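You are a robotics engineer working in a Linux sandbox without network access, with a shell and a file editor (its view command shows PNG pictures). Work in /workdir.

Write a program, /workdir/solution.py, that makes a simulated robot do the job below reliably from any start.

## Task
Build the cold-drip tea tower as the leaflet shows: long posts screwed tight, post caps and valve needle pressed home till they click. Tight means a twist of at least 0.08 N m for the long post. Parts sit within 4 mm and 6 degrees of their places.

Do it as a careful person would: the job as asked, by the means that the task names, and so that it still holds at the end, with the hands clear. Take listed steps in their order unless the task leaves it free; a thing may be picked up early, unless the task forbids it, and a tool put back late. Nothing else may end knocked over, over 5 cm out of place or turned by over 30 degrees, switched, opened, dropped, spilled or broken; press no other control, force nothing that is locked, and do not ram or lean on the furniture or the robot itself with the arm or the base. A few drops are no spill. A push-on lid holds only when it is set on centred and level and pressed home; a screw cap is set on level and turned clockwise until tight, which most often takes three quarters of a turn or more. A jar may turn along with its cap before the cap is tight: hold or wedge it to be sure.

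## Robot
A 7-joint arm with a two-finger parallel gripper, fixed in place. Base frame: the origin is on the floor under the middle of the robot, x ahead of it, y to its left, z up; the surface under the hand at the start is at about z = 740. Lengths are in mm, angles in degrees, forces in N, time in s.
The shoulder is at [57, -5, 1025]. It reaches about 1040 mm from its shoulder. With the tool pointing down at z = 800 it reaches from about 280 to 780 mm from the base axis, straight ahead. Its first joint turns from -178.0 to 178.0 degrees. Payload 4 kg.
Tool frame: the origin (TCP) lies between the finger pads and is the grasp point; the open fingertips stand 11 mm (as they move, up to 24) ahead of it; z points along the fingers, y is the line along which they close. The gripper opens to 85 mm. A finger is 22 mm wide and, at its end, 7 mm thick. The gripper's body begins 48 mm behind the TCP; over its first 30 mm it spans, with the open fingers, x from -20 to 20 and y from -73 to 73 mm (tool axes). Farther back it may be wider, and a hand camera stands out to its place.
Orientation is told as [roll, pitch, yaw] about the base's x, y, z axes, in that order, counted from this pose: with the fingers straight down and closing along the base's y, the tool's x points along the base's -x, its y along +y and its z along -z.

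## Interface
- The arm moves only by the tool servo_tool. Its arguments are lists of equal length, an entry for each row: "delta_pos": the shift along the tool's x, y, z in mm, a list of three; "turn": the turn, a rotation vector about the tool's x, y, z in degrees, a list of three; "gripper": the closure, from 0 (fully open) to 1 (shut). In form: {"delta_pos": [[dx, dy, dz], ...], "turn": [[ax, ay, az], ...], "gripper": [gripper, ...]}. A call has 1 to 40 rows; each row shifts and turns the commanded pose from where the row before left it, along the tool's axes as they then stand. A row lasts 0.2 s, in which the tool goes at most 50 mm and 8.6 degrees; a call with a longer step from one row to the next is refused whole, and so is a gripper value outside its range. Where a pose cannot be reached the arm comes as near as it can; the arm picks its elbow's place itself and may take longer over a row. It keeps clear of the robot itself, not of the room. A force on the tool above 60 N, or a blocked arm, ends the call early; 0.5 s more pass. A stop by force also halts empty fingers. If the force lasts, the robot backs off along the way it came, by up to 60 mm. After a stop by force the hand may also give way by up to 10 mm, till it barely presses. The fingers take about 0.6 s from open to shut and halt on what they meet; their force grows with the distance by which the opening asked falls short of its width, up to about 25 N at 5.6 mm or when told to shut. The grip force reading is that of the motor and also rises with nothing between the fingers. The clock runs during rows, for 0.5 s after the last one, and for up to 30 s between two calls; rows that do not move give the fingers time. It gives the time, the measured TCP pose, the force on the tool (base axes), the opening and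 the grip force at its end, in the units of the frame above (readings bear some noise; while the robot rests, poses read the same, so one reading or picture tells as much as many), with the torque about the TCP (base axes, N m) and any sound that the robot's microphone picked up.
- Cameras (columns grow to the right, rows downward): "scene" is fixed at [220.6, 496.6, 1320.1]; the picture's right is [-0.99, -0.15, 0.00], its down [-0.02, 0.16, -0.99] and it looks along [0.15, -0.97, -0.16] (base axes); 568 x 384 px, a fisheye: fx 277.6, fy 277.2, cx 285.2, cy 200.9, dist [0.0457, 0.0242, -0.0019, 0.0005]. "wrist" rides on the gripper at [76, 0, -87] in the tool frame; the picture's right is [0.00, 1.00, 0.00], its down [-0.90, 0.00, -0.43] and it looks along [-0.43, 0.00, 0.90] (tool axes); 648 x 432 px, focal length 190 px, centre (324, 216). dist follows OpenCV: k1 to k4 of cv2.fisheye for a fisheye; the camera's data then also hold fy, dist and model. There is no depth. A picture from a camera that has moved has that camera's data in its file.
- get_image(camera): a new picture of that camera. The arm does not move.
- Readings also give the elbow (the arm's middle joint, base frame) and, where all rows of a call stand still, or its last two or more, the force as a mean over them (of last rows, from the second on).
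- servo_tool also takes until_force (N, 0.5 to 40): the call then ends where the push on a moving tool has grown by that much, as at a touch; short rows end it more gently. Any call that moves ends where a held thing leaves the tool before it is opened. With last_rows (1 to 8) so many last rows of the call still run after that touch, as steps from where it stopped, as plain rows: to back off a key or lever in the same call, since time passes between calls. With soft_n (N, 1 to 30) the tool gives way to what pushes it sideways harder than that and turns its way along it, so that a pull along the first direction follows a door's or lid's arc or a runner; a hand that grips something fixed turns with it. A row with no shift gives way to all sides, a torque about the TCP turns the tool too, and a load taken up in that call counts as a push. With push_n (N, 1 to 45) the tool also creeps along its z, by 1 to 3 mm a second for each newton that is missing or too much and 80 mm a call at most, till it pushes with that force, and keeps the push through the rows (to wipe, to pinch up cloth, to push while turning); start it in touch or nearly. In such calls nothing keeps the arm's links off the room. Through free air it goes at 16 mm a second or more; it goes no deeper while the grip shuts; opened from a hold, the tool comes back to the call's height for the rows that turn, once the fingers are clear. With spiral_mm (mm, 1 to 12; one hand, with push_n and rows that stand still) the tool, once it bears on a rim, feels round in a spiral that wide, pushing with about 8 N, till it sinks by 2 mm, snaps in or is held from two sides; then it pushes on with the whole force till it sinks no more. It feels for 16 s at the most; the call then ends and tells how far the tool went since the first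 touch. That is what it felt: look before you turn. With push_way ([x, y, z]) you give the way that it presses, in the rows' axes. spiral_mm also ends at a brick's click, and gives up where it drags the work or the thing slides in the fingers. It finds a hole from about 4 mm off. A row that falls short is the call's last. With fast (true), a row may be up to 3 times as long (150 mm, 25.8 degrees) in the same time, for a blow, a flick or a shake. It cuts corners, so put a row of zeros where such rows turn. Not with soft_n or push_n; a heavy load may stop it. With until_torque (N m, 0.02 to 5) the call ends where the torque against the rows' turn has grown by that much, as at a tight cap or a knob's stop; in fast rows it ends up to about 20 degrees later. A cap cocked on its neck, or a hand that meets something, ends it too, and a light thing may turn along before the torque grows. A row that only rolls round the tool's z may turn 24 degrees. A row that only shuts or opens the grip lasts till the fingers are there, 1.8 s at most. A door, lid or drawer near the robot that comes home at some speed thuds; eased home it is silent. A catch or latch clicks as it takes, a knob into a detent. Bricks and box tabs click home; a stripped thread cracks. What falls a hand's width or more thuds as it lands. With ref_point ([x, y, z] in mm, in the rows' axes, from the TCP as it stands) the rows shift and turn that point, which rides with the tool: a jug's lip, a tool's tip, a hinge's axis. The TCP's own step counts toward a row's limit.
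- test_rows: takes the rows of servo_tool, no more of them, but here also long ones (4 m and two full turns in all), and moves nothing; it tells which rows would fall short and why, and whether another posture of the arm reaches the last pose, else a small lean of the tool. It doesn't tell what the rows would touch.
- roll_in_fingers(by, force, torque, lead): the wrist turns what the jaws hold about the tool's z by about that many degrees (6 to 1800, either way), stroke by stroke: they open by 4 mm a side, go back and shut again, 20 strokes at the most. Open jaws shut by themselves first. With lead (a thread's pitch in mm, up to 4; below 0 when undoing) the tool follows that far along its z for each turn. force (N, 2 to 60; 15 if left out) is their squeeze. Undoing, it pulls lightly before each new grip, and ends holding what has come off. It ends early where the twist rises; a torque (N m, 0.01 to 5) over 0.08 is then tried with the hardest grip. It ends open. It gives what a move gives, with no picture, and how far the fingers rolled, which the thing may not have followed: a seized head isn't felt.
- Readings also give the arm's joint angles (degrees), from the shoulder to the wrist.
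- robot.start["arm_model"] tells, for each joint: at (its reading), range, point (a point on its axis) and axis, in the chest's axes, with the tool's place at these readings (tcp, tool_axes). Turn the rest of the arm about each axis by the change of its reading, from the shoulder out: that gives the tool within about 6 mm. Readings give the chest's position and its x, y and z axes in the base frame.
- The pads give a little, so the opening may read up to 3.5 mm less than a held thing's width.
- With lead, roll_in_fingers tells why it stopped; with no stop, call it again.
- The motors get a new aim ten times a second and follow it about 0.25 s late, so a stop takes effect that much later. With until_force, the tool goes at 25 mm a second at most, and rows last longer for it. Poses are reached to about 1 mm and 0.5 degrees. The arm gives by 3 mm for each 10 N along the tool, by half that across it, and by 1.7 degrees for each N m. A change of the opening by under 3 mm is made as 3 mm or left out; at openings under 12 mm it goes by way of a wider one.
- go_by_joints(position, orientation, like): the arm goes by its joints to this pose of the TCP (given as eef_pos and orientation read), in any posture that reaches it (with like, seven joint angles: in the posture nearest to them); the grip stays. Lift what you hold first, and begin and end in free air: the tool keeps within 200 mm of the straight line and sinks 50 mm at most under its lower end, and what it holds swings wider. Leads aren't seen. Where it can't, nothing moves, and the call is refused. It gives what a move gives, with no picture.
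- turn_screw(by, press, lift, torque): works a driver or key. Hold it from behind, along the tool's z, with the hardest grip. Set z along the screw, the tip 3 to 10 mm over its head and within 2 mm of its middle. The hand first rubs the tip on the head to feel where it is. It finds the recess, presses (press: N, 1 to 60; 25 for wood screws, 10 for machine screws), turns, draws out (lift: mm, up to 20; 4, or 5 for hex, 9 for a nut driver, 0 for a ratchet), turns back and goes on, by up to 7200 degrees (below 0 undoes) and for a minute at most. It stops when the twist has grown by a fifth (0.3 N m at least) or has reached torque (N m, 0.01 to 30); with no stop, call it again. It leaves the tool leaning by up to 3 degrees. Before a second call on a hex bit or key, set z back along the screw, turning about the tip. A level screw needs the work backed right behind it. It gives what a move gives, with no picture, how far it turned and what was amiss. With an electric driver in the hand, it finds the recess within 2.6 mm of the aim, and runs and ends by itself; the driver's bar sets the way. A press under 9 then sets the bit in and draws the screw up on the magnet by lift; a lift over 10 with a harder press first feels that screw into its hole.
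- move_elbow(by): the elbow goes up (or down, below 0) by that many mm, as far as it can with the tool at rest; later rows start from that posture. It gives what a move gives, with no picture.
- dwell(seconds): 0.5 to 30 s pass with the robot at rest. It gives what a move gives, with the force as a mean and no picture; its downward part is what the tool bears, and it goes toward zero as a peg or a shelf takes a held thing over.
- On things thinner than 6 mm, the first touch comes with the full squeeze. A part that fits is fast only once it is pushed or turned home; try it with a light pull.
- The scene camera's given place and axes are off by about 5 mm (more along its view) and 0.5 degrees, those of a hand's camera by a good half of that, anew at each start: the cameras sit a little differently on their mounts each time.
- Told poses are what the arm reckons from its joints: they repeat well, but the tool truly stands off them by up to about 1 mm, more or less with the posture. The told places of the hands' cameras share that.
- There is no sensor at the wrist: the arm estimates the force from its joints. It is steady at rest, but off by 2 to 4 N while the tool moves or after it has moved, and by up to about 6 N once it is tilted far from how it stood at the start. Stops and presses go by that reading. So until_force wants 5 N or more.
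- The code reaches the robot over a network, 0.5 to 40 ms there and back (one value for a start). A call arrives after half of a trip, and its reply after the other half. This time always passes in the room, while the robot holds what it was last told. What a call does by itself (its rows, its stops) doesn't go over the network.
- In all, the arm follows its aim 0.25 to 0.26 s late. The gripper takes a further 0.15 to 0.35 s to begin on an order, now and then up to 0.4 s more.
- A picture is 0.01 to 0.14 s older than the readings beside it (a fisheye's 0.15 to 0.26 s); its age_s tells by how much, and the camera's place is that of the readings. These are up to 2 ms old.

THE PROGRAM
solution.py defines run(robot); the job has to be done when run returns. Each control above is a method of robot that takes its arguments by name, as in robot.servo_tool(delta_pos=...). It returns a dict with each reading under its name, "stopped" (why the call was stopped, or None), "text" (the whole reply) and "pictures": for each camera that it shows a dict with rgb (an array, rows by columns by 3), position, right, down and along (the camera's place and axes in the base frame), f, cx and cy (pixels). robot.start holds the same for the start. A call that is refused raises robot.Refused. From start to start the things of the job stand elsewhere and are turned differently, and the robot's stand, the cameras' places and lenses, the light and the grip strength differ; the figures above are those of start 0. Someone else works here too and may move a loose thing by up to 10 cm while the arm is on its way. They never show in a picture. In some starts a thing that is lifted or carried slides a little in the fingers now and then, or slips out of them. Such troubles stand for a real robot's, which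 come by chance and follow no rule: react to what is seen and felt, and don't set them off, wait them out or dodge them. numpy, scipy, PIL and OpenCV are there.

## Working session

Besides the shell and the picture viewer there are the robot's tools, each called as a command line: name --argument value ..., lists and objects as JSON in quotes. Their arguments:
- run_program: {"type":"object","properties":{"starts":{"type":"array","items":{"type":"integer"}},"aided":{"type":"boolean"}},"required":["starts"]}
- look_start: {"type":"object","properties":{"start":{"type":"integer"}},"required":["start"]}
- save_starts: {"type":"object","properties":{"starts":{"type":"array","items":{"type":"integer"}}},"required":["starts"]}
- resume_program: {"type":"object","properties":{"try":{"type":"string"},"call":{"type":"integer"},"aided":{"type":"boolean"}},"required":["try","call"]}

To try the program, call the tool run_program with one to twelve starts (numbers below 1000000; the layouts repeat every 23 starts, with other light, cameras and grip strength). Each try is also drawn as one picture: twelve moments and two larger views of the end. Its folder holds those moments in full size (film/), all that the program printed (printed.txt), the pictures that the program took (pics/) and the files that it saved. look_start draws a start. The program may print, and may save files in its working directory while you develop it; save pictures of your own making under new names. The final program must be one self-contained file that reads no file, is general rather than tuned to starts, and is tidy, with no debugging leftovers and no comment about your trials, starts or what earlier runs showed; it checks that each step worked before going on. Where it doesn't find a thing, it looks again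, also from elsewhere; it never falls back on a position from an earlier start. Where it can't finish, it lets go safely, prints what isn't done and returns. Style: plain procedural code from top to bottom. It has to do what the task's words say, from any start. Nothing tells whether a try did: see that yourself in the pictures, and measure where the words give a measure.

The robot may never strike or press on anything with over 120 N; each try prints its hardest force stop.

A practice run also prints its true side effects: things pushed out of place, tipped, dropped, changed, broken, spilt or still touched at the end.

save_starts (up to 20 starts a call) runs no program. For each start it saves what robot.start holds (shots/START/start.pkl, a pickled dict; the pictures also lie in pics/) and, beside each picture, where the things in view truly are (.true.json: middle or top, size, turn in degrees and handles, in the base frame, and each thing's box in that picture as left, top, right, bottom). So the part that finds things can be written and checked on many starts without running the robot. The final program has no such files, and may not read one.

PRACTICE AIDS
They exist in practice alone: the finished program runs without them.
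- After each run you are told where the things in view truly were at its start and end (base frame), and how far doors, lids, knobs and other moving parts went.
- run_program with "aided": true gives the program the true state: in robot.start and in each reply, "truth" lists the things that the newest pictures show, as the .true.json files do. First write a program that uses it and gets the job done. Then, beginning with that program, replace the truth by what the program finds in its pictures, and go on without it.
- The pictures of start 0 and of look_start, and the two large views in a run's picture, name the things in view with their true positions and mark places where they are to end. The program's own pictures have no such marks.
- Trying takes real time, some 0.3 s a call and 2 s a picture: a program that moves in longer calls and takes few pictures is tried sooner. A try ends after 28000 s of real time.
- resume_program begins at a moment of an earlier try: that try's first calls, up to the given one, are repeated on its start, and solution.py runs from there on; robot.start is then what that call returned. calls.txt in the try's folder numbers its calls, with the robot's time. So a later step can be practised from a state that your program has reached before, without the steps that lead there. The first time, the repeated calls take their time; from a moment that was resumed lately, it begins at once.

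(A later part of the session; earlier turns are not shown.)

```bash
cd /workdir && cat src/g_work.py
```

```text
# ---------------------------------------------------------------- taking a part

def grip_on(part, way):
    return part.pose @ standing(0, 0, 0, way.spin) @ np.linalg.inv(way.hold)


def take_hold(part, way):
    """Comes down over the part, looking twice, and shuts the fingers on it."""
    def give_up(reason):
        set_opening(way.opening)
        move(shifted(grip_on(part, way), [0, 0, way.rise]), 10.0)
        forget(part)
        raise Trouble(reason)

    travel(shifted(grip_on(part, way), [0, 0, way.rise]), way.opening)
    view = look()
    before = part.pose  # dev
    pose = spotted(view, part, 4)
    gone = [thing for thing in gone_from(view, part.pose[:3, 3]) if thing is not part] + [part] * (pose is None)
    if gone:
        note('gone', [thing.name for thing in gone])
        for thing in gone:
            forget(thing)
        raise Trouble(f'the {gone[0].name} is not where it was')
    part.pose = pose
    note('  hover', (pose - before)[:3, 3])
    move(shifted(grip_on(part, way), [0, 0, way.rise - 8]))
    if not follow_far(line_to(grip_on(part, way), 5.0), until_force=9):
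        if (state.tool - grip_on(part, way))[2, 3] > 2.5:
            give_up('the fingers met something')
        move_by([0, 0, 0.8])
        part.pose = pose = shifted(pose, [0, 0, (state.tool - grip_on(part, way))[2, 3]])
    on_side = 10 < lean_of(pose) < 170
    spread = [1.5, 1.5, 0, 0, 0, 1.5 if on_side or part.name == 'ring' else 0]
    pose, share = fit([look()], part.name, pose, spread, pose_of(state.tool[:3, 3]) if on_side else None, covers_of(part))
    note('  close', (pose - part.pose)[:3, 3], share, 'off', step_between(state.tool, grip_on(part, way), state.tool))
    if not shows(share, 0.22):
        give_up(f'the {part.name} is not where it was')
    part.pose = pose
    if abs(state.tool - grip_on(part, way))[:3, 3].max() > 0.7:
        move_by((grip_on(part, way) - state.tool)[:3, 3])
    tips = carried(state.tool, [[x, 0, finger_reach(0)] for x in (-11, 11)])[:, 2].min()
    if GRIPS[part.name][1] < 10 and tips < TABLE + 4.5:  # a thin rod holds only if the fingertips reach down to the table
        feel_to(shifted(state.tool, [0, 0, TABLE - 1.5 - tips]), 5, 0.5)
        note('  felt', tips - TABLE, state.reply['eef_pos'], state.reply['wrist_force'], bool(state.reply['stopped']))
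    set_opening(0)
    note('  width', state.opening)
    if not -4 < state.opening - GRIPS[part.name][1] < (6 if part.name == 'cap' else 2):
        give_up('the fingers missed the ' + part.name)
    found = np.linalg.inv(state.tool) @ part.pose @ standing(0, 0, 0, way.spin)
    pads = pose_of([0, 0, finger_reach(state.opening)])
    step = step_between(way.hold, found, pads) * [1, 0, 1, 0, 1, 0]  # the pads centre the part and set it straight
    state.held, state.in_hand = part, nudged(way.hold, step, pads)
    note('  in hand', step)


def measure_in_hand(view, jammed=False):
    """Finds how the held part sits between the pads; it may have slid down or swung there, or been pushed up in a jam."""
    name, expected = state.held.name, held_pose()
    downward = turn_by([0, np.degrees(np.arctan2(-state.tool[2, 0], -state.tool[2, 2])), 0])
    pads = state.tool @ pose_of([0, 0, finger_reach(state.opening) - 4], downward)
    ring = name == 'ring'

    def doubt(steps):
        aside, slide = np.linalg.norm(steps[..., :2], axis=-1), steps[..., 2]
        swing = np.minimum(abs(steps[..., 4]) * (0.008 if jammed or lean_of(state.held.pose) > 15 else 0.03), 0.12 + 0.004 * abs(slide))
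        return 0.012 * aside + 0.001 * abs(slide) + 0.03 * np.maximum(-slide - 1, 0) * (not jammed) + swing

    starts = []
    for slide in np.arange(-6 if jammed else 0, min(31, height_of(name) - GRIPS[name][0] * (lean_of(state.held.pose) < 15)), 6):
        steps = grid_steps({0: span(2, 1), 2: span(3, 0.5) + slide, 4: span(15, 0.75)})
        middle = pose_of(slide * pads[:3, 2])
        moves = moves_in(pads, steps)
        scores = outline_scores([view], name, middle @ expected, moves @ np.linalg.inv(middle)) - doubt(steps)
        starts.append((scores.max(), moves[scores.argmax()] @ expected))
    fits = [fit([view], name, expected, [0.4, 0.3 + ring, 0.4, 0.3 if ring else 0.15, 0.3, 0.7 if ring else 0], pads, windows=(2, 1.5, 1, 1))]
    fits += [fit([view], name, expected, [0.8, 0.4 + ring, 10, 0.7 if ring else 0.2, 2, 4 if ring else 0], pads, windows=(1.5, 1, 1), first=start)
             for _, start in sorted(starts, key=lambda pair: -pair[0])[:4]]
    merits = [share - doubt(step_between(expected, pose, pads)) - 0.05 * (k > 0) for k, (pose, share) in enumerate(fits)]
    pose, share = fits[int(np.argmax(merits))]
    k = 1 + int(np.argmax(merits[1:]))  # dev
    note('  held', step_between(expected, fits[0][0], pads), fits[0][1], 'free', step_between(expected, fits[k][0], pads), fits[k][1])
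    if np.argmax(merits): note('    SLID')  # dev
    state.in_hand = np.linalg.inv(state.tool) @ pose
    return share


# ---------------------------------------------------------------- setting a part in its seat

# The aims that are tried in turn, as shifts along and across the fingers and as turns; they spread after setbacks.
ASIDES = [(0, 0, 0), (0, 0, 0), (1.2, 0, 0), (-1.2, 0, 0), (0, 1, 0), (0, -1, 0), (0, 0, 1), (0, 0, -1)]


def tower():
    return [thing for thing in state.things if thing.built]


def shift_tower(step, frame):
    for part in tower():
        part.pose = nudged(part.pose, step, frame)


def measure_tower(view, parts, height, spread=1.5, windows=(3, 2, 1.5, 1, 1)):
    """Corrects the tower's place and turn, as they appear at the height, by some of its parts. Tells whether they showed."""
    frame = pose_of([*state.base.pose[:2, 3], height])
    step, share = fit_together([view], [(part.name, part.pose) for part in parts], np.array([spread, spread, 0.8, 0.2, 0.2, 0.5]),
                               frame, covers_near(frame[:3, 3]), windows)
    note('  tower', step, share)
    if shows(share, 0.4):
        shift_tower(step * [1, 1, 0, 0, 0, 1], frame)
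    return shows(share, 0.4)


def find_tower():
    """Looks for the base anew; what is built on it has gone along with it, and the posts tell its turn."""
    base = state.base
    for pictures in (lambda: look_round(base.pose[:3, 3]), sweep):
        views = pictures()
        for found in find_parts(views, {'base': 1}, area_round(base.pose[:3, 3], 260), least=0.3):
            note('tower found', P6(found.pose), P6(base.pose))
            shift_tower(np.r_[(found.pose - base.pose)[:2, 3], 0, 0, 0, 0], np.eye(4))
            marks = [('base marks', base.pose)] + [(part.name, part.pose) for part in tower() if part.name in POSTS]
            frame = pose_of(base.pose[:3, 3])
            shift_tower(max(grid_steps({5: span(60, 1.5)}), key=lambda step: sum(
                outline_scores(views, name, nudged(pose, step, frame), np.eye(4)[None])[0] for name, pose in marks)), frame)
            note('tower turned', P6(base.pose))
            return
    raise Trouble('the base is not in sight')


def planned_seat(step):
    x, y = (0, 0) if step.place is None else POST_PLACES[step.place]
    base = state.base.pose
    return standing(*carried(base, [x, y, step.height]), yaw_of(base))


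def bearer_of(step):
    return min((part for part in tower() if part.name == step.bearer), key=lambda part: np.linalg.norm((part.pose - planned_seat(step))[:3, 3]))


def seat_of(step):
    """Where the step's part is to end; a glass that bears it has some play."""
    seat, bearer = planned_seat(step), bearer_of(step)
    if bearer.name in GLASSES:
        seat[:2, 3] = bearer.pose[:2, 3]
    return seat


def measure_glass(view, glass):
    """Finds where a built glass stands within its play; it keeps near its known place unless another fits clearly better."""
    covers, on_axis = covers_of(glass), standing(*state.base.pose[:2, 3], glass.pose[2, 3])
    other, _ = search([view], glass.name, on_axis, {0: span(2.5, 0.5), 1: span(2.5, 0.5)}, covers=covers)
    near, far = (fit([view], glass.name, start, [0.4, 0.4, 0, 0, 0, 0], covers=covers, windows=(1.5, 1, 1)) for start in (glass.pose, other))
    pose, share = far if far[1] > near[1] + 0.05 else near
    note('  bearer', (near[0] - glass.pose)[:2, 3], near[1], (far[0] - glass.pose)[:2, 3], far[1], 'FAR' * (pose is far[0]))
    if share > 0.35:
        glass.pose = pose


def measure_seat(view, step):
    """Measures the tower by the parts near the seat, then a ring's posts or a bearing glass alone. Tells whether it showed."""
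    rim = seat_of(step)[:3, 3] + step.depth * UP
    parts = sorted(tower(), key=lambda part: distance_to(part, rim[None])[0])
    if not measure_tower(view, parts[:6] + [part for part in parts[6:] if part.name in ('base', 'ring')], rim[2]):
        return False
    bearer = bearer_of(step)
    if step.name == 'ring':
        measure_tower(view, [part for part in parts if part.name == step.bearer], rim[2], 0.6, (1.5, 1, 1))
    elif bearer.name in GLASSES:
        measure_glass(view, bearer)
    return True


def sight_seat(step, part, hold):
    """Measures a seat that the held part will hide: with the empty hand, from the very pose in which it will come back."""
    for _ in range(3):
        _, spin = plan_leave(step.name, seat_of(step), hold, step.over, obstacles_but(part))
        travel(seat_of(step) @ standing(0, 0, step.over, spin) @ np.linalg.inv(hold))
        if measure_seat(look(), step):
            return
        find_tower()
    raise Trouble('the tower cannot be measured')


def tool_for(seat, above=0.0):
    return shifted(seat, [0, 0, above]) @ np.linalg.inv(state.in_hand)


def turn_at(seat, over, short):
    """The held part's turn about its axis that leaves the hand most room at the seat, or else a little short of it."""
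    for above in np.arange(0, short + 0.1, 2.5):
        merit, spin = plan_leave(state.held.name, shifted(seat, above * UP), state.in_hand, over, obstacles_but(), margin=-1.5)
        if merit > -np.inf:
            return standing(0, 0, 0, spin)
    raise Trouble(f'the hand has no room to set the {state.held.name} down')


def lower(seat, depth):
    """Lowers the held part under a force guard, slowly where it passes the rim at the depth over its seat.

    The aim is corrected on the way, by ever less, since each reading has its scatter. Tells how far short it stopped.
    """
    for above, step, gain in ((depth + 11, 4, 1), (depth + 7, 4, 0.5), (depth + 3, 4, 0.33), (depth - 4, 1, 0), (5, 2.5, 0), (-5, 1, 0)):
        foot = pose_of(held_pose()[:3, 3])
        way = step_between(held_pose(), shifted(seat, above * UP), foot) * [gain, gain, 1, gain, gain, gain]
        if way[2] < -1 and feel_to(nudged(state.tool, way, foot), 6, step):
            break
        if gain == 0.33: note('    at', above, step_between(tool_for(seat, above), state.tool, pose_of(held_pose()[:3, 3])))  # dev
    short = held_pose()[2, 3] - seat[2, 3]
    note('    short', short, (held_pose() - seat)[:2, 3], state.reply['wrist_force'], state.reply['torque'])
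    return short


def line_up(step, turn, jammed):
    """Looks and moves till the held part hangs upright over its seat. Gives its turn about its axis."""
    for _ in range(5):
        view, before = look(), state.in_hand
        if not shows(measure_in_hand(view, jammed), 0.2):
            raise Trouble(f'the {step.name} does not sit well in the fingers')
        found = step.hidden or measure_seat(view, step)
        if not found:
            find_tower()
        if not found or abs(step_between(before, state.in_hand, before)).max() > 2:
            turn = turn_at(seat_of(step), step.over, step.left)
        goal = tool_for(seat_of(step) @ turn, step.over)
        off = abs(step_between(state.tool, goal, state.tool))
        if off[3:].max() > 20 or off[:3].max() > 25:
            travel(goal)
        elif off[3:].max() > 0.55 or off[:3].max() > 4:
            move(goal)
        if found and off[3:].max() < 1.5 and off[:3].max() < 4:
            return turn
    raise Trouble(f'the {step.name} cannot be lined up')


def set_in(step):
    """Brings the held part over its seat and lowers it in; where it meets the rim, it looks again and aims anew."""
    turn = turn_at(seat_of(step), step.over, step.left)
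    travel(tool_for(seat_of(step) @ turn, step.over))
    for attempt, (x, y, yaw) in enumerate(ASIDES[:8 if step.name == 'ring' else 6]):
        turn = line_up(step, turn, attempt > 0)
        aside = turn_by([0, 0, yaw_of(state.tool) + 45 * state.setbacks]) @ [x, y, 0] * (1 + state.setbacks % 3 / 2)
        aim = shifted(seat_of(step) @ turn @ standing(0, 0, 0, yaw), aside)
        hanging = state.reply['wrist_force'][2]
        if -4 < lower(aim, step.depth) < (7 if step.left else 2):
            return
        move_by([0, 0, 4], 2.0)
        if state.reply['wrist_force'][2] < hanging - 7.5:  # it sticks, so it is in; a harder pull would lift the tower
            return move_by([0, 0, -4], 2.0)
        move_by([0, 0, seat_of(step)[2, 3] + step.over - held_pose()[2, 3]], 10.0)
    raise Trouble(f'the {step.name} does not go into its seat')


def centre_in_seat(step):
    """Draws the held part to the tower's axis, since its play and that of the glass under it would add up."""
    off = (planned_seat(step) - held_pose())[:3, 3] * [1, 1, 0]
    if np.linalg.norm(off) > 1:
        move_by(off, 0.5)
        note('  centred', off, (planned_seat(step) - held_pose())[:2, 3], state.reply['wrist_force'])


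def release():
    part = let_go_of()
    set_opening(max(GRIPS[part.name][1] + 8, state.opening + 6))
    return part


def draw_back(part):
    rise = rise_over(part.name, part.pose, np.linalg.inv(state.tool) @ part.pose)
    move_by([0, 0, 10], 5.0)
    move_by([0, 0, rise - 10])


def set_down(spot):
    """Puts the held part on the table or into the hole that it came from."""
    depth = 3 + (RACK_TOP - RACK_FLOOR) * (state.held.name in RACKED and lean_of(spot) < 15)
    spot = spot @ turn_at(spot, depth + 16, 10)
    travel(tool_for(spot, depth + 16))
    measure_in_hand(look(), True)
    for x, y, _ in ASIDES[1:6] if depth > 3 else ASIDES[:1]:
        move(tool_for(spot, depth + 16), 5.0)
        short = lower(shifted(spot, [x, y, 0]), depth)
        if short < 12:
            break
    part = release()
    draw_back(part)
    part.pose = shifted(spot, (part.pose - spot)[:3, 3] * [1, 1, 0])
    if abs(short) > 3.5 or part.name == 'cap' or min(abs(lean_of(spot) - tilt) for tilt in (0, *RESTS[part.name])) > 1:
        forget(part)


def screw_tight():
    for _ in range(4):
        reply = take(state.robot.roll_in_fingers(by=1500, force=30, torque=0.15, lead=1.0))
        note('  roll', reply['eef_pos'], reply['stopped'], reply['text'].split('\n')[-4:])
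        state.closure = 1 - state.opening / 85
        if reply['stopped'] and 'torque asked' in reply['stopped']:
            return
    raise Trouble('the post does not get tight')


def press(way, force):
    """Pushes down by the way or up to the force, then takes the load off again."""
    feel_to(shifted(state.tool, [0, 0, -way]), force, 0.7)
    note('  pressed', state.reply['eef_pos'], state.reply['wrist_force'], state.clicks)
    for _ in range(3):
        if state.reply['wrist_force'][2] > 7:
            move_by([0, 0, 0.2 * state.reply['wrist_force'][2]], 3.0)
    note('  eased', state.reply['eef_pos'], state.reply['wrist_force'], state.clicks)


def press_with_fingertips(part, force):
    top = carried(part.pose, [0, 0, height_of(part.name)])
    set_opening(0)
    goal = pose_of(top + (finger_reach(0) + 12) * UP, facing(top, arm_terms(state.tool)[3]))
    travel(goal)
    if feel_to(shifted(state.tool, [0, 0, -22])):
        press(20, force)
    move_by([0, 0, 25], 8.0)


def check_seated(part, step):
    """Looks whether the part sits in its seat, in doubt from all sides; if so, it counts as built."""
    left = part.pose = standing(*part.pose[:2, 3], seat_of(step)[2, 3], yaw_of(part.pose))
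    spread = [0.8, 0.8, 0, 0, 0, float(part.name == 'ring')]
    for least in (0.45, 0.35):
        views = [look()] if least > 0.4 else look_round(middle_of(part.name, left))
        for view in views:
            measure_seat(view, step)
        starts = left, shifted(left, (seat_of(step) - left)[:3, 3])
        pose, share = max((fit(views, part.name, start, spread, covers=covers_of(part), windows=(2, 1.5, 1, 1)) for start in starts), key=lambda pair: pair[1])
        note('  seated', (pose - left)[:2, 3], share, 'off seat', (pose - seat_of(step))[:2, 3])
        if shows(share, least) and np.linalg.norm((pose - seat_of(step))[:2, 3]) < 3.8:
            part.pose, part.built = seat_of(step) if part.name in SNUG else pose, True
            return
    forget(part)
    raise Trouble(f'the {part.name} does not sit in its seat')
```

```bash
cd /workdir && cat src/e_look.py
```

```text
# ---------------------------------------------------------------- looking round

def look_over(point, turn=0.0, tilt=0.0, low=False):
    """A picture with the tool at the point, or as near to it as the arm has room; None where it has none."""
    wish = arm_terms(pose_of(point, facing(point, turn, tilt)))
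    wish[1] = min(wish[1], 760)
    changes = np.array([(side, out, up, 0, 0, lean) for side in (0, 8, -8, 16) for out in (0, -50, 50, -100, 100, -180)
                        for up in (0, 50, 100, 160, 230) for lean in (0, -15, -30)])
    changes = changes[np.argsort(np.linalg.norm(changes * [9, 1, 0.7, 0, 0, 3], axis=1))]
    tools, points = tools_from(wish + changes), np.r_[riding_points(), hand_points(85, 14.0)]
    for tool in tools[arm_for(tools).spare > 0]:
        if room(tool[None], points, obstacles_but() + state.maybe_there)[0] >= 26 and (low or carried(tool, points)[:, 2].min() > safe_height() - 2):
            travel(tool, 85 if not state.held and state.opening < 80 else None)
            return look()
    return None


def taken(views):
    views = [view for view in views if view]
    if not views:
        raise Trouble('there is no room to look from')
    return views


def look_down(x, y, tilt=0.0, z=960.0):
    return look_over([x, y, z], -bearing([x, y]), tilt)


def sweep():
    """Pictures of the whole table, in three rows."""
    right = state.area[2] + 185
    rows = ((390, 0, np.linspace(right, 280, 4)), (490, 14, np.linspace(500, right + 40, 5)), (650, 22, np.linspace(right + 20, 260, 4)))
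    return taken(look_down(x, y, tilt) for x, tilt, ys in rows for y in ys)


def mark_edges(views):
    """Takes the table's far and right edges for walls, since the room's walls may stand right behind them."""
    near, far, right = table_edges(views)
    state.area = (near, far, right, 700)
    state.fixtures[1:] = [box('wall', pose_of([600, right - 505, 1000]), [2000, 500, 1000]),
                          box('wall', pose_of([far + 505, 0, 1000]), [500, 2000, 1000])]


def area_round(point, reach):
    near, far, right, left = state.area
    return max(near, point[0] - reach), min(far, point[0] + reach), max(right, point[1] - reach), min(left, point[1] + reach)


def look_round(point, out=45.0, over=120.0, low=False):
    """Pictures of a place from four sides; the hand may go down among the parts only if it is told to stay low."""
    height = max(point[2] + over, 0 if low else safe_height() + 18)
    turns = np.array([-135, -45, 45, 135]) * (1 if arm_terms(state.tool)[3] < 0 else -1)
    return taken(look_over([*(point + out * facing(point, turn)[:, 0])[:2], height], turn, low=low) for turn in turns)


def find_missing(views, area, hints=()):
    """Looks for the parts that have no known place; whatever might be one gets a closer look from all sides."""
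    guesses = find_parts(views, {name: count + 2 for name, count in missing().items()}, area, state.things, 0.13, hints)
    for guess in guesses:
        if guess.name in missing():
            middle = middle_of(guess.name, guess.pose)
            views = look_round(middle)
            record(guess, views)  # dev
            state.things += find_parts(views, missing(), area_round(middle, 110), state.things, 0.42, [guess.pose])


def find_everywhere():
    """Goes over the table, and once more from other places, till no part is missing."""
    near, _, right, _ = state.area
    if missing():
        find_missing(sweep(), state.area)
    for x in (near + 150, near + 400):
        for y in np.linspace(right + 150, 450, 4):
            if missing():
                find_missing(look_round(np.array([x, y, TABLE]), 70, 200), area_round([x, y], 230))
    if missing():
        raise Trouble('not found: ' + ', '.join(missing()))


def survey():
    """Finds the table's edges, the camera's true mount, all parts and whatever else is in the way."""
    views = taken([look_down(390, -200, 14), look_down(560, -200, 22)])
    state.table_hue = table_hue(views[0])
    mark_edges(views)
    views += sweep()
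    mark_edges(views)
    wooden = find_parts(views, {'base': 1, 'ring': 2}, state.area, least=0.15)
    if not wooden:
        raise Trouble('not found: base, ring')
    calibrate(views, [(part.name, part.pose) for part in wooden], 0.01)
    state.things = find_parts(views, {'base': 1, 'ring': 2}, state.area)
    state.fixtures += find_leaflets(views, *state.area[:3])
    state.things += find_parts(views, missing(), state.area, state.things)
    if 'base' in missing():
        find_everywhere()
    base = state.base = next(thing for thing in state.things if thing.name == 'base')
    close = look_round(base.pose[:3, 3], 0)
    note('mount', state.mount)
    base.pose = calibrate(close + nearest_views(views, base.pose[:3, 3], 4), [('base', base.pose)], 3.0)[0]
    note('mount', state.mount, 'area', state.area, 'base', P6(base.pose))
    base.built = True
    for view in views:
        correct_camera(view)
    for thing in state.things:
        if not thing.built:
            thing.pose, _ = settle(nearest_views(views, middle_of(thing.name, thing.pose), 4), thing.name, thing.pose, 6)
    note('parts', [(thing.name, round(float(thing.likeness), 2)) for thing in state.things if thing.likeness < 0.6], missing())
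    if missing():
        find_missing(views, state.area)
        find_everywhere()
    state.fixtures += find_other_things(views, state.area)
    state.first_views = [without_parts(view, state.things) for view in views]


def covers_near(point, reach=260.0):
    """The parts round a point that one cannot see through."""
    covers = [(thing.name, thing.pose) for thing in state.things if thing is not state.held
              and thing.name not in GLASSES and np.linalg.norm((thing.pose[:3, 3] - point)[:2]) < reach]
    return covers + ([(state.held.name, state.tool @ state.in_hand)] if state.held else [])


def covers_of(thing):
    return [cover for cover in covers_near(thing.pose[:3, 3], 200) if cover[1] is not thing.pose]


def tell_ends_apart(needle):
    """A lying needle shows only from close by which end is its pointed tip."""
    views = look_round(middle_of('needle', needle.pose), -40, 45, low=True)
    pose, _ = fit(views, 'needle', needle.pose, [2, 2, 1, 1, 1, 1], pose_of(middle_of('needle', needle.pose)))
    note('  ends', AX(pose), ends_match(views, 'needle', pose) - ends_match(views, 'needle', flipped('needle', pose)))
    record(SimpleNamespace(name='needle', pose=pose, likeness=-1), views)  # dev
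    if ends_match(views, 'needle', flipped('needle', pose)) > ends_match(views, 'needle', pose):
        needle.pose = flipped('needle', needle.pose)


def find_on_tower(name, seat):
    """Looks for a missing part in its seat, where a glass may blur its colour, and then round about it."""
    middle = middle_of(name, seat)
    views, covers = look_round(middle), covers_near(middle, 200)
    pose, share = fit(views, name, shifted(seat, 2 * UP), [1, 1, 3, 0, 0, 0], covers=covers, windows=(3, 2, 1.5, 1, 1))
    note('  in seat?', (pose - seat)[:3, 3], share, colour_match(views, name, pose, covers))
    if share * min(1, colour_match(views, name, pose, covers)[0] / 0.6) > 0.55:
        state.things.append(SimpleNamespace(name=name, pose=pose, likeness=share, built=False))
    else:
        find_missing(views, area_round(middle, 150), [seat])


def find_again(name, seat):
    """Looks for the parts that are no longer where they were: first round that place, then everywhere.

    The part that is due may have dropped into its seat, so the hand keeps clear of that.
    """
    state.maybe_there = [SimpleNamespace(name=name, pose=seat)] * (name in missing())
    count = len(state.things)
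    below = np.array([*state.last_seen[:2, 3], TABLE])
    if name in missing() and np.linalg.norm((below - seat[:3, 3])[:2]) < 100:
        find_on_tower(name, seat)
    if missing():
        find_missing(look_round(below, 70, 200), area_round(below, 260), [state.last_seen, seat])
    find_everywhere()
    state.maybe_there = []
    for part in state.things[count:]:
        if part.name == 'needle' and lean_of(part.pose) > 15:
            tell_ends_apart(part)
    note('found again', [(thing.name, middle_of(thing.name, thing.pose).round(), round(lean_of(thing.pose)), round(heading_of(thing.pose)), round(float(thing.likeness), 2)) for thing in state.things[count:]])


def shows(score, least):
    """Tells whether a look's score is good enough. A shadow or glare may keep it low, so less will do after setbacks."""
    return score > least * np.interp(state.setbacks, [1, 4], [1, 0.5])


def spotted(view, part, reach):
    """Where a loose part shows about at its known place, by its colour or, as in glare, by a clear outline; or None."""
    covers = covers_of(part)
    pose, alike = settle([view], part.name, part.pose, reach, covers)
    share = fit([view], part.name, pose, [0.3, 0.3, 0, 0, 0, 0], covers=covers, windows=(1, 1))[1]
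    if alike < 0.45: note('  faint', part.name, alike, share)  # dev
    return pose if shows(alike, 0.28) or share > 0.58 else None


def gone_from(view, point):
    """The loose parts round a point that the picture should show and does not."""
    near = [part for part in state.things if not part.built and np.linalg.norm((part.pose[:3, 3] - point)[:2]) < 200]
    due = [part for part in near if in_sight(view, carried(part.pose, body_points(part.name)), covers_of(part), 15).mean() > 0.8]
    return [part for part in due if spotted(view, part, 3) is None]
```

```bash
cd /workdir && python dev/L.py 062 'in seat|slip|not found' | grep -A14 -E '^== 062_start(159|160)' | cut -c1-200; for s in 159 160; do grep -E "in seat|slipped|found again|guess" runs/062_start$s/log.txt | cut -c1-170; echo; done; sed -n 55,75p runs/062_start155/moves.txt | cut -c1-330
```

```text
== 062_start159
   1 long post | [96] PRINT Trouble: the long post slipped out of the fingers
   1 long post | [105] in seat? [-0.01 0.19 3.71] 0.85 [0.8 0.01 0.54]
   1 long post | [105] found again [('long post', array([461., -27., 849.]), 0, -138, 0.85)]
   3 carafe | [165] held [ 0.41 -0.06 0.28 -0.13 -0.74 -0. ] 0.36 free [-0.48 0. -1.46 -0.38 0.25 0. ] 0.36
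   3 carafe | [170] PRINT Trouble: the carafe slipped out of the fingers
   3 carafe | [179] in seat? [-1.05 0.19 0.51] 0.63 [0.44 0. 0.85]
   3 carafe | [187] guess carafe [493. 30. 804.] 0 0.87
   3 carafe | [187] found again [('carafe', array([493., 30., 804.]), 0, -165, 0.87)]
   3 carafe | [187] ASIDE carafe [493.1 30.29 764.8 -0.18 -0.05] [ 740. -104. 740. 0. 0.] 0.0 room 3.55
   5 ring | [271] PRINT Trouble: the ring slipped out of the fingers
   5 ring | [280] in seat? [ 0.19 -0.15 0.89] 0.94 [0.92 0.34 0.34]
   5 ring | [280] found again [('ring', array([494., 30., 906.]), 0, -137, 0.94)]
   5 ring | [280] ASIDE leaf glass [317.14 -39.58 740. -0. -0. ] [762.37 -76.07 763.61 -35.6 -44.45] 83.7 room 17.2
   5 ring | [303] held [-0.24 0.22 0.76 0. -0.35 0. ] 0.51 free [-0.23 -0.04 3.62 0. -0.66 -0. ] 0.57 SLID
--
== 062_start160
   0 long post | [57] PRINT Trouble: the long post slipped out of the fingers
   0 long post | [66] in seat? [-0.17 -0.07 3.32] 0.83 [0.8 0.01 0.52]
   0 long post | [66] found again [('long post', array([614., -24., 848.]), 0, -8, 0.83)]
   2 long post | [129] PRINT Trouble: the long post slipped out of the fingers
   2 long post | [138] in seat? [-0.34 -0.72 3.54] 0.81 [0.79 0.01 0.51]
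   2 long post | [138] found again [('long post', array([ 612., -138., 849.]), 0, 72, 0.81)]
   3 carafe | [171] STOP stopped in row 4: the held thing left the tool; the commanded pose is now the measured one
   3 carafe | [171] PRINT Trouble: the carafe slipped out of the fingers
   3 carafe | [188] guess carafe [ 645. -258. 779.] 0 0.96
   3 carafe | [188] found again [('carafe', array([ 646., -258., 779.]), 0, 153, 0.93)]
   3 carafe | [197] STOP stopped in row 4: the held thing left the tool; the commanded pose is now the measured one
   3 carafe | [197] PRINT Trouble: the carafe slipped out of the fingers
   3 carafe | [214] guess carafe [ 642. -281. 780.] 0 0.92
   3 carafe | [214] found again [('carafe', array([ 642., -281., 780.]), 0, 86, 0.91)]
[96] PRINT Trouble: the long post slipped out of the fingers
[105]   in seat? [-0.01  0.19  3.71] 0.85 [0.8  0.01 0.54]
[105] found again [('long post', array([461., -27., 849.]), 0, -138, 0.85)]
[170] PRINT Trouble: the carafe slipped out of the fingers
[179]   in seat? [-1.05  0.19  0.51] 0.63 [0.44 0.   0.85]
[187]   guess carafe [493.  30. 804.] 0 0.87
[187] found again [('carafe', array([493.,  30., 804.]), 0, -165, 0.87)]
[271] PRINT Trouble: the ring slipped out of the fingers
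[280]   in seat? [ 0.19 -0.15  0.89] 0.94 [0.92 0.34 0.34]
[280] found again [('ring', array([494.,  30., 906.]), 0, -137, 0.94)]
[331]   guess leaf glass [ 743. -106.  768.] 84 0.85
[331] found again [('leaf glass', array([ 742., -105.,  768.]), 84, -130, 0.83)]
[404] PRINT Trouble: the leaf glass slipped out of the fingers
[416]   in seat? [0.13 0.39 0.14] 0.75 [0. 0. 0.]
[432]   guess leaf glass [494.  30. 946.] 1 0.24
[466]   guess leaf glass [720. 406. 794.] 68 0.19
[474]   guess leaf glass [712. 278. 799.] 23 0.14
[553]   guess leaf glass [731. 595. 774.] 2 0.27
[561]   guess leaf glass [713. 400. 813.] 126 0.2

[57] PRINT Trouble: the long post slipped out of the fingers
[66]   in seat? [-0.17 -0.07  3.32] 0.83 [0.8  0.01 0.52]
[66] found again [('long post', array([614., -24., 848.]), 0, -8, 0.83)]
[129] PRINT Trouble: the long post slipped out of the fingers
[138]   in seat? [-0.34 -0.72  3.54] 0.81 [0.79 0.01 0.51]
[138] found again [('long post', array([ 612., -138.,  849.]), 0, 72, 0.81)]
[171] PRINT Trouble: the carafe slipped out of the fingers
[188]   guess carafe [ 645. -258.  779.] 0 0.96
[188] found again [('carafe', array([ 646., -258.,  779.]), 0, 153, 0.93)]
[197] PRINT Trouble: the carafe slipped out of the fingers
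[214]   guess carafe [ 642. -281.  780.] 0 0.92
[214] found again [('carafe', array([ 642., -281.,  780.]), 0, 86, 0.91)]
[326] PRINT Trouble: the filter slipped out of the fingers
[335]   in seat? [-0.75  0.77  0.46] 0.76 [0. 0. 0.]
[343]   guess filter [631.  36. 785.] 103 0.14
[403]   guess filter [ 640. -173.  904.] 48 0.27
[412]   guess filter [ 240. -250.  752.] 104 0.15
[429]   guess filter [312. 203. 752.] 104 0.15
[445]   guess filter [642. 515. 825.] 28 0.26
[453]   guess filter [650. 511. 829.] 173 0.2
[494]   guess filter [566. 529. 777.] 1 0.2
[502]   guess filter [591. 545. 752.] 104 0.17

92 servo_tool 6 164.8 [389.8, 88.4, 960.5] [0.1, 0.2, -179.7] J [11.5, 10.5, -4.0, 112.1, 1.0, 57.3, -15.7] E [135.1, 9.9, 1438.9] F [0.4, -1.5, 1.5] 85.1 None []
94 servo_tool 6 166.7 [389.7, 279.8, 959.1] [0.0, -0.5, 179.9] J [33.0, 22.3, -9.6, 95.8, 3.7, 62.6, -43.7] E [195.9, 81.9, 1415.2] F [1.2, -1.6, 0.6] 85.1 None []
96 servo_tool 7 168.8 [488.5, 500.5, 960.0] [0.1, 14.0, -179.9] J [53.1, 46.4, -3.7, 53.8, 14.9, 72.4, -59.0] E [247.0, 240.0, 1314.8] F [-0.2, -1.5, -0.9] 85.1 None []
98 servo_tool 6 170.6 [490.4, 310.5, 960.5] [-0.1, 14.0, -179.9] J [38.1, 27.0, -4.3, 89.4, 13.8, 53.8, -48.8] E [212.9, 112.9, 1399.8] F [0.0, -0.4, -0.1] 85.1 None []
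100 servo_tool 6 172.4 [490.0, 123.9, 1010.7] [0.3, 14.0, -179.7] J [16.7, 12.2, -3.1, 101.2, 7.0, 53.7, -23.0] E [146.1, 20.1, 1436.0] F [1.5, 0.1, 2.0] 85.1 None []
102 servo_tool 6 174.3 [490.4, -64.8, 960.0] [0.2, 14.0, -179.8] J [-8.8, 13.6, 1.9, 109.9, -4.2, 42.8, 13.5] E [157.1, -20.0, 1434.1] F [1.8, -0.1, 0.1] 85.1 None []
104 servo_tool 6 176.3 [489.2, -253.6, 959.6] [0.0, 14.0, -179.8] J [-33.0, 22.5, 3.9, 96.8, -12.8, 50.1, 43.9] E [192.0, -92.0, 1413.1] F [0.4, 1.0, -0.8] 85.1 None []
106 servo_tool 5 177.9 [650.5, -272.2, 960.4] [0.2, 21.6, -179.8] J [-28.5, 37.2, 2.4, 73.7, -15.4, 51.2, 38.2] E [281.1, -126.1, 1359.9] F [0.8, -0.4, -1.6] 85.1 None []
108 servo_tool 6 179.7 [649.5, -95.9, 960.1] [0.2, 22.3, -180.0] J [-8.2, 28.9, 5.1, 89.0, -10.6, 40.8, 18.9] E [260.9, -33.9, 1393.0] F [-1.1, 0.2, -0.1] 85.1 None []
110 servo_tool 6 181.5 [649.4, 82.2, 960.3] [-0.1, 21.7, 179.9] J [16.3, 28.8, 10.3, 89.0, -3.1, 41.0, -6.3] E [256.8, 52.1, 1393.1] F [-0.6, -1.4, 0.8] 85.1 None []
112 servo_tool 6 183.3 [648.7, 260.1, 959.9] [0.0, 22.2, -179.8] J [36.7, 36.2, 14.2, 76.4, 1.8, 48.2, -27.4] E [264.0, 145.0, 1363.0] F [0.9, -1.4, -1.1] 85.1 None []
114 servo_tool 19 197.9 [337.3, 162.0, 955.5] [-0.1, 0.3, 75.5] J [60.0, 8.8, 34.1, 116.6, -5.5, 56.3, -127.7] E [99.1, 54.9, 1440.1] F [0.1, -0.2, 0.5] 85.1 None []
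116 servo_tool 13 201.1 [388.9, 200.5, 954.8] [0.1, -0.2, 166.7] J [46.1, 16.5, 19.1, 105.6, -6.3, 59.1, -37.8] E [148.8, 83.9, 1427.9] F [-0.7, -1.4, -0.6] 85.1 None []
118 servo_tool 14 204.5 [351.1, 252.7, 955.3] [0.0, -0.1, -93.9] J [40.0, 16.3, -1.1, 105.1, 0.5, 58.7, 44.8] E [154.3, 71.9, 1429.1] F [-0.5, -0.3, 0.9] 85.1 None []
120 servo_tool 13 207.7 [299.1, 214.7, 955.1] [0.2, -0.2, -3.1] J [25.8, 9.0, -18.1, 115.6, 3.4, 55.5, 131.3] E [120.0, 23.1, 1441.0] F [0.8, -2.6, 1.3] 85.1 None []
122 servo_tool 15 214.5 [425.4, -257.9, 956.5] [-0.5, -0.2, -80.4] J [-23.4, 23.9, 16.6, 94.0, -6.9, 63.3, 141.5] E [216.0, -74.0, 1409.3] F [0.2, -0.5, 0.0] 85.1 None []
124 servo_tool 13 217.7 [500.5, -323.6, 955.4] [0.2, 0.1, -171.1] J [-16.1, 39.2, 38.1, 73.6, -23.7, 74.8, 62.8] E [315.9, -81.2, 1349.0] F [-0.6, -1.2, -1.0] 85.1 None []
126 servo_tool 13 221.0 [485.3, -342.1, 954.1] [0.0, 0.3, 96.5] J [-9.6, 45.2, 59.2, 74.3, -38.0, 80.6, -17.0] E [356.8, -58.9, 1317.8] F [-0.2, -1.2, 0.0] 85.1 None []
127 move_elbow 0 222.9 [485.4, -342.4, 954.7] [0.0, 0.3, 96.6] J [-25.6, 36.9, 24.2, 73.5, -14.8, 72.4, -33.5] E [287.0, -116.0, 1359.9] F [0.4, -2.2, 0.3] 85.1 None []
129 servo_tool 14 226.4 [359.5, -332.2, 954.9] [0.2, -0.2, -2.9] J [-14.3, 29.6, 51.6, 95.3, -25.1, 67.4, -110.8] E [264.0, -60.1, 1388.0] F [-0.3, 0.6, 0.3] 85.1 None []
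130 move_elbow 0 228.0 [358.9, -332.2, 954.5] [0.2, -0.1, -2.8] J [-30.3, 24.6, 25.9, 94.8, -11.9, 63.4, -123.3] E [210.0, -95.1, 1406.0] F [0.4, -1.7, -0.3] 85.1 None []
```

```bash
cd /workdir && cat src/a_head.py | head -150; grep -n "^def " src/b_fit.py src/d_find.py src/d_more.py src/f_plan.py; cat dev/off.py
```

```text
"""Builds the cold-drip tea tower in the order of its leaflet.

Every part is known as a stack of round segments. The program finds the parts by colour and
outline in the wrist camera's pictures, measures each held part and its seat in the same picture,
lowers it under a force guard and looks at the result. Lengths are in mm, angles in degrees.
A pose is a 4 x 4 matrix; a part's origin is the middle of its foot and its z is its axis.
"""
import itertools
from functools import cache
from types import SimpleNamespace

import cv2
import numpy as np
from scipy.spatial.transform import Rotation

TABLE = 740.0
RACK_FLOOR, RACK_TOP, HOLDER_FLOOR = TABLE + 6, TABLE + 30, TABLE + 8
UP = np.array([0.0, 0.0, 1.0])
POST_CIRCLE = 66.0
POST_PLACES = [(POST_CIRCLE * np.cos(a), POST_CIRCLE * np.sin(a)) for a in np.radians([90, 210, 330])]


def segment(z0, z1, r0, r1=None, bore=0.0, at=(0.0, 0.0)):
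    """A round piece from height z0 (radius r0) to z1 (radius r1); without a radius it is a hole."""
    return SimpleNamespace(z0=z0, z1=z1, r0=r0, r1=r0 if r1 is None else r1, bore=bore, at=np.array(at))


def post(shoulder, top):
    return [segment(0, shoulder, 7.94), segment(shoulder, top - 2.3, 3.95), segment(top - 2.3, top, 3.95, 2.5)]


def plug(spigot, radius, bore):
    return [segment(0, 7.2, spigot), segment(7.2, 15.9, radius), segment(15.9, 17, radius, radius - 1, bore)]


SHAPES = {
    'base': [segment(3, 23.3, 94.5), segment(24, 29, 43, bore=39.9), segment(24, 24, 0, bore=39.9)]
            + [segment(24, 34.7, 2.7, at=place) for place in POST_PLACES],
    'ring': [segment(0, 15, 80, bore=26), segment(0, 0, 0, bore=26)]
            + [segment(0, 15, 0, bore=4.4, at=place) for place in POST_PLACES],
    'long post': post(134, 162),
    'short post': post(66, 91),
    'needle': [segment(0, 4, 2.3, 3.95), segment(4, 116, 3.95), segment(116, 118, 3.95, 2.9)],
    'carafe': [segment(0, 31, 38), segment(31, 56, 38, 24), segment(56, 78, 24, bore=20.4)],
    'leaf glass': [segment(0, 9.5, 6.8), segment(9.5, 54, 24.8), segment(54, 72, 29.7, bore=21.5)],
    'water glass': [segment(0, 9.5, 6.8), segment(9.5, 40, 24.8), segment(40, 94, 29.7, bore=26)],
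    'funnel': [segment(0, 7.2, 19.4), segment(7.2, 16.7, 26.85), segment(7.7, 7.7, 0, bore=4.8)],
    'spreader': plug(20.5, 28.6, 8.8),
    'lid': plug(24.8, 30.05, 8.35),
    'filter': [segment(0, 4, 18.5, 20.7), segment(4, 72, 3.9), segment(72, 74, 3.9, 2.5)],
    'ice grid': [segment(0, 4, 23, 25.1), segment(4, 64.7, 7.4), segment(64.7, 66, 7.4, 6.5, bore=4.4)],
    'cap': [segment(0, 12, 9.5), segment(12, 15.5, 9.5, 8.6), segment(15.5, 18.5, 8.6, 6.4), segment(18.5, 20.5, 6.4, 3)],
}
SHAPES['base marks'] = SHAPES['base'][3:]
SHAPES['ring marks'] = [segment(15, 15, 0, bore=4.4, at=place) for place in POST_PLACES]
POSTS = ('long post', 'short post')
RACKED = (*POSTS, 'needle')
DISCS = ('funnel', 'spreader', 'lid')
SPOUTED = ('leaf glass', 'water glass')
GLASSES = ('carafe', *SPOUTED)
SNUG = (*POSTS, 'ring', 'cap')

state = SimpleNamespace()


# ---------------------------------------------------------------- geometry

def pose_of(position=(0, 0, 0), rotation=np.eye(3)):
    pose = np.eye(4)
    pose[:3, :3], pose[:3, 3] = rotation, position
    return pose


def turn_by(vector):
    return Rotation.from_rotvec(np.asarray(vector, float), degrees=True).as_matrix()


def turn_of(rotation):
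    return Rotation.from_matrix(rotation).as_rotvec(degrees=True)


def standing(x, y, z=TABLE, yaw=0.0):
    return pose_of((x, y, z), turn_by([0, 0, yaw]))


def carried(pose, points):
    return np.asarray(points, float) @ pose[:3, :3].T + pose[:3, 3]


def shifted(pose, shift):
    return pose_of(shift) @ pose


def nudged(pose, step, frame):
    """The pose moved by step: a shift along the frame's axes and a turn about them."""
    return frame @ pose_of(step[:3], turn_by(step[3:])) @ np.linalg.inv(frame) @ pose


def unit(vectors):
    return vectors / (np.linalg.norm(vectors, axis=-1, keepdims=True) + 1e-12)


def lean_of(pose):
    return np.degrees(np.arccos(np.clip(pose[2, 2], -1, 1)))


def yaw_of(pose):
    return np.degrees(np.arctan2(pose[1, 0], pose[0, 0]))


def wrapped(angle, period=360.0):
    return (angle + period / 2) % period - period / 2


def finger_reach(opening):
    """How far the fingertips stand ahead of the TCP."""
    return min(24.5, np.sqrt(57.15 ** 2 - (opening / 2 - 5.2) ** 2) - 32.3)


src/b_fit.py:6:def view_of(picture, tool, opening):
src/b_fit.py:22:def correct_camera(view):
src/b_fit.py:27:def in_camera(view, points):
src/b_fit.py:31:def project(view, points):
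src/b_fit.py:36:def sample(image, pixels, how=cv2.INTER_LINEAR):
src/b_fit.py:41:def behind_shape(points, eye, shape, pose, margin):
src/b_fit.py:61:def gripper_boxes(opening):
src/b_fit.py:73:def behind_gripper(view, points):
src/b_fit.py:81:def in_sight(view, points, covers=(), border=4):
src/b_fit.py:92:def outline(view, name, pose, covers=(), spacing=2.0):
src/b_fit.py:134:def edge_strength(view, pixels, normals, how=cv2.INTER_LINEAR):
src/b_fit.py:140:def nearest_edges(view, points, normals, window):
src/b_fit.py:154:def pixel_rates(view, points, normals, frame):
src/b_fit.py:163:def match_weights(distance, weight, window):
src/b_fit.py:168:def fit_together(views, parts, spread, frame, covers=(), windows=(3, 2, 1.5, 1, 1), first=np.zeros(6)):
src/b_fit.py:196:def step_between(pose, other, frame):
src/b_fit.py:201:def fit(views, name, pose, spread, frame=None, covers=(), windows=(3, 2, 1.5, 1, 1), first=None):
src/b_fit.py:209:def outline_scores(views, name, pose, moves, covers=()):
src/b_fit.py:222:def grid_steps(ranges):
src/b_fit.py:230:def moves_in(frame, steps):
src/b_fit.py:236:def span(reach, step):
src/b_fit.py:240:def search(views, name, pose, ranges, frame=None, covers=()):
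src/b_fit.py:247:def calibrate(views, parts, sideways):
src/d_find.py:17:def hues(image):
src/d_find.py:23:def plane(xs, ys, z):
src/d_find.py:27:def table_hue(view):
src/d_find.py:34:def material_in(view, material):
src/d_find.py:63:def material_of(name, fallen):
src/d_find.py:68:def open_pixels(view):
src/d_find.py:80:def shown(view, points):
src/d_find.py:84:def material_at(views, material, points, doubt=0.05):
src/d_find.py:93:def bare_table(views, points):
src/d_find.py:100:def table_edges(views):
src/d_find.py:110:def disc(radius):
src/d_find.py:115:def mean_over(image, kernel):
src/d_find.py:119:def peaks(scores, xs, ys, apart, count, least):
src/d_find.py:128:def height_of(name):
src/d_find.py:132:def radius_of(name):
src/d_find.py:136:def middle_of(name, pose):
src/d_find.py:140:def sections(name):
src/d_find.py:147:def resting(name, x, y, tilt, heading):
src/d_find.py:154:def nearest_views(views, point, count):
src/d_find.py:159:def body_points(name):
src/d_find.py:168:def silhouette(view, name, pose):
src/d_find.py:180:def colour_match(views, name, pose, covers=()):
src/d_find.py:197:def likeness(views, name, pose, share, covers=()):
src/d_find.py:208:def turned_to_marks(views, name, pose, covers=()):
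src/d_find.py:214:def settle(views, name, pose, reach, covers=()):
src/d_find.py:226:def candidates(views, name, xs, ys, free, layers):
src/d_find.py:255:def overlap(one, other):
src/d_find.py:260:def find_parts(views, wanted, area, known=(), least=0.47, hints=None):
src/d_find.py:282:def find_leaflets(views, near, far, right):
src/d_find.py:299:def find_other_things(views, area):
src/d_more.py:5:def body_length(name):
src/d_more.py:10:def flipped(name, pose):
src/d_more.py:14:def ends_match(views, name, pose):
src/d_more.py:29:def solid_points(name, grown, count):
src/d_more.py:38:def without_parts(view, parts):
src/d_more.py:47:def stray_material(views, name, area):
src/d_more.py:62:def climb(scores_of, pose, middle, reach, turn):
src/d_more.py:73:def rough_poses(views, name, area, count):
src/d_more.py:106:def distinct(name, poses, count):
src/d_more.py:116:def heading_of(pose):
src/d_more.py:120:def footing(name, pose):
src/d_more.py:130:def fit_freely(views, name, pose):
src/d_more.py:153:def fallen_options(views, name, area, hints):
src/f_plan.py:15:def hold_of(name, tilt, lowest=None, bite=np.inf):
src/f_plan.py:28:def holds_of(name, fallen):
src/f_plan.py:54:def rough_holds(pose):
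src/f_plan.py:63:def best_stance(name, pose, hold, opening, rise, things, ample=20.0, margin=0.5):
src/f_plan.py:92:def top_of(name, pose):
src/f_plan.py:96:def rise_over(name, pose, hold):
src/f_plan.py:102:def plan_take(name, pose, hold, things):
src/f_plan.py:113:def plan_leave(name, pose, hold, over, things, margin=0.5):
src/f_plan.py:117:def plan_carry(name, pose, seat, over, things, takes=None):
# offline helpers
import sys,glob,json,os,pickle
sys.path.insert(0,'/workdir/dev')
import geo
for f in sorted(glob.glob('/workdir/src/[a-y]_*.py')): exec(compile(open(f).read(),f,'exec'),globals())
note=lambda *a:print(*a)
heard=lambda r:0
np.set_printoptions(precision=2,suppress=True,linewidth=170)
state.mount=np.zeros(7);state.first_views=[];state.maybe_there=[];state.setbacks=0
MOUNT=pose_of([76.35,0,-86.0],np.array([[0,1,0],[-.9026,0,-.4305],[-.4305,0,.9026]]).T)
def V(path,opening=85):
    c=geo.load(path);v=view_of(c,None,opening);v.tool=v.told@np.linalg.inv(MOUNT);v.path=path;return v
def pics(run): return sorted(glob.glob(f'/workdir/runs/{run}/pics/*wrist.png'))
def overlay(v,parts,sc=4,pad=12,covers=(),box=None):
    O=[outline(v,n,p,covers) for n,p in parts];Q=[project(v,o[0]) for o in O]
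    A=np.concatenate(Q+[np.zeros((0,2))])
    if box is not None: lo,hi=np.array(box[:2]),np.array(box[2:])
    elif len(A): lo=np.maximum(A.min(0)-pad,0).astype(int);hi=np.minimum(A.max(0)+pad,[648,432]).astype(int)
    else: lo,hi=np.array([0,0]),np.array([648,432])
    im=v.image[lo[1]:hi[1],lo[0]:hi[0],::-1];im=np.clip(255*(im/np.percentile(im,99.5))**.8,0,255).astype(np.uint8)
    if sc>20: sc=sc/max(im.shape[:2])
    im=cv2.resize(im,None,fx=sc,fy=sc,interpolation=cv2.INTER_CUBIC)
    for (P,N,_),q in zip(O,Q):
        if not len(P): continue
        d,w=nearest_edges(v,P,N,1)
        for p,dd,ww in zip(q,d,w): cv2.circle(im,tuple(np.round(((p-lo+.5)*sc-.5)*16).astype(int)),14,(0,255,0) if ww>.3 and abs(dd)<.7 else (0,0,255),-1,cv2.LINE_AA,4)
    return im
def sheet(ims,out,cols=4):
    rows=[]
    for k in range(0,len(ims),cols):
        r=ims[k:k+cols];h=max(i.shape[0] for i in r);rows.append(np.hstack([np.pad(i,((0,h-i.shape[0]+3),(0,3),(0,0))) for i in r]))
    w=max(r.shape[1] for r in rows);cv2.imwrite(out,np.vstack([np.pad(r,((0,0),(0,w-r.shape[1]),(0,0))) for r in rows]))
def P6(p): return np.r_[p[:3,3],turn_of(p[:3,:3])]
def AX(p): return np.r_[p[:3,3],np.degrees(p[:2,2])]
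def dims(views,name,pose,covers=(),wins=(2,1.5,1,1),free=np.array([3,3,0,0,0,1])):
    """per-rim dz, dr; poses: one pose, or a list with one for each view"""
    shape=SHAPES[name];out={}
    poses=pose if isinstance(pose,list) else [fit(views,name,pose,free,covers=covers)[0]]*len(views)
    for v,pose in zip(views,poses):
        P,N,_=outline(v,name,pose,covers,spacing=1.0)
        if not len(P): continue
        L=carried(np.linalg.inv(pose),P);d,w=nearest_edges(v,P,N,wins[0]);J=pixel_rates(v,P,N,pose)
        for i in range(len(P)):
            key=None
            for s in shape:
                o=L[i,:2]-s.at;r=np.linalg.norm(o)
                for z,rr in ((s.z0,s.r0),(s.z1,s.r1),(s.z0,s.bore),(s.z1,s.bore)):
                    if rr and abs(r-rr)<1e-3 and abs(L[i,2]-z)<1e-3: key=('rim',z,rr);oo=o/r
                if key is None and s.r0 and s.z0<L[i,2]<s.z1 and abs(r-np.interp(L[i,2],[s.z0,s.z1],[s.r0,s.r1]))<1e-3: key=('limb',s.z0,s.r0);oo=o/r
            out.setdefault(key,[]).append([J[i,2],J[i,:2]@oo,d[i],w[i]])
    print(name,P6(poses[0]))
    for k in sorted(out):
        a=np.array(out[k]);x=np.zeros(2)
        for it in range(8):
            W=a[:,3]/(1+((a[:,2]-a[:,:2]@x)/.35)**2);H=(a[:,:2].T*W)@a[:,:2]+np.eye(2)*.3
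            x=np.linalg.solve(H,(a[:,:2].T*W)@a[:,2])
        print('  ',k,'n',len(a),'good %.2f'%W.mean(),'z %.2f r %.2f'%(k[1]+x[0],k[2]+x[1]),'sd',np.sqrt(np.diag(np.linalg.inv(H)))*.7)
    return poses[0]
NAMES={'tower base':'base','shelf ring':'ring','glass carafe':'carafe','carafe funnel':'funnel','short leaf glass':'leaf glass','tall water glass':'water glass','stemmed leaf filter':'filter','drip spreader':'spreader','ice grid':'ice grid','wooden lid':'lid','post cap':'cap','long post':'long post','short post':'short post','glass holder':'holder'}
def truth_of(run):
    t=pickle.load(open(f'/workdir/runs/{run}/truth.pkl','rb'))+json.load(open(f'/workdir/shots/{int(run.split("start")[1])%23}/pics/000_wrist.true.json'))['things']+json.load(open(f'/workdir/shots/{int(run.split("start")[1])%23}/pics/000_scene.true.json'))['things']
    out=[]
    for x in t:
        n=NAMES.get(x['name'])
        if n and not any(o.name==n and np.linalg.norm(o.c-x['centre'])<5 for o in out):
            out.append(SimpleNamespace(name=n,c=np.array(x['centre']),tilt=x['tilt'],yaw=x['yaw'],pose=standing(*x['centre'][:2],x['foot_top_z'][0],x['yaw'])))
    return out
SURVEYS=[os.path.basename(r) for r in sorted(glob.glob('/workdir/runs/014_*')) if os.path.exists(r+'/truth.pkl')]
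def CK(run,step):
    c,d=pickle.load(open(glob.glob(f'/workdir/runs/{run}*/ck_{step:02d}.pkl')[0],'rb'));vars(state).update(d);state.base=next(t for t in state.things if t.name=='base');return c
def PV(run,call,opening=85):
    f=[p for p in sorted(glob.glob(f'/workdir/runs/{run}*/pics/*wrist.png')) if int(os.path.basename(p).split('_')[0])>=call]
    return V(min(f,key=lambda p:int(os.path.basename(p).split('_')[0])),opening)
def TR(run,call,name=None):
    T=pickle.load(open(glob.glob(f'/workdir/runs/{run}*/truth.pkl')[0],'rb'));t=min(T,key=lambda a:abs(a[0]-call))[1]
    return [(x['name'],x['centre'],x['tilt'],x['yaw'],x['foot_top_z']) for x in t if name is None or name in x['name']]
def raw(v,box,sc=4):
    im=v.image[box[1]:box[3],box[0]:box[2],::-1];im=np.clip(255*(im/np.percentile(im,99.5))**.7,0,255).astype(np.uint8)
    return cv2.resize(im,None,fx=sc,fy=sc,interpolation=cv2.INTER_CUBIC)
def PV(run,call,opening=85):
    d=glob.glob(f'/workdir/runs/{run}*')[0]
    calls=[int(l.split()[0]) for l in open(d+'/calls.txt') if 'get_image' in l]
    f=sorted(glob.glob(d+'/pics/*wrist.png'),key=lambda p:int(os.path.basename(p).split('_')[0]))
    n=min(len(f)-1,len(calls));f=f[-n:];calls=calls[-n:]
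    return V(f[int(np.argmin(abs(np.array(calls)-call)))],opening)
import re
def calls(run,step):
    f=glob.glob(f'/workdir/runs/{run}*')[0];t=open(f+'/log.txt' if os.path.exists(f+'/log.txt') else f+'/printed.txt').read()
    t=t.split(f'STEP {step} ')[1].split('STEP')[0];out={}
    for c,k in re.findall(r'\[(\d+)\] +(\w+)',t): out.setdefault(k,[]).append(int(c))
    w=re.findall(r'way \[([^\]]*)\].*open ([\d.]+) tilt ([\d.]+)',t)[-1]
    return out,np.array(w[0].split(),float),float(w[1]),float(w[2])
def PV(run,call,opening=85):
    d=glob.glob(f'/workdir/runs/{run}*')[0]
    calls=[int(l.split()[0]) for l in open(d+'/calls.txt') if 'get_image' in l]
    f=sorted([p for p in glob.glob(d+'/pics/*.png') if not os.path.basename(p).startswith('000')],key=lambda p:int(os.path.basename(p).split('_')[0]))
    n=min(len(f),len(calls));f=f[-n:];calls=calls[-n:]
    return V(f[int(np.argmin(abs(np.array(calls)-call)))],opening)
def DROPS(prefix='027'):
    out=[]
    for d in sorted(glob.glob(f'/workdir/runs/{prefix}*/drops.pkl')):
        run=d.split('/')[-2];L,mount,hue,area=pickle.load(open(d,'rb'))
        files=sorted(glob.glob(f'/workdir/runs/{run}/pics/*wrist.png'));P=np.array([json.load(open(f[:-4]+'.json'))['position'] for f in files])
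        for x in L:
            x['files']=[files[np.linalg.norm(P-t[0][:3,3],axis=1).argmin()] for t in x['views']]
            x.update(run=run,mount=mount,hue=hue,area=area);out.append(SimpleNamespace(**x))
    return out
def USE(d):
    state.mount,state.table_hue,state.area,state.things,state.fixtures,state.held=d.mount,d.hue,d.area,list(d.things),[f for f in d.fixtures],None
    state.base=next(t for t in state.things if t.name=='base')
    return [V(f) for f in d.files]
```

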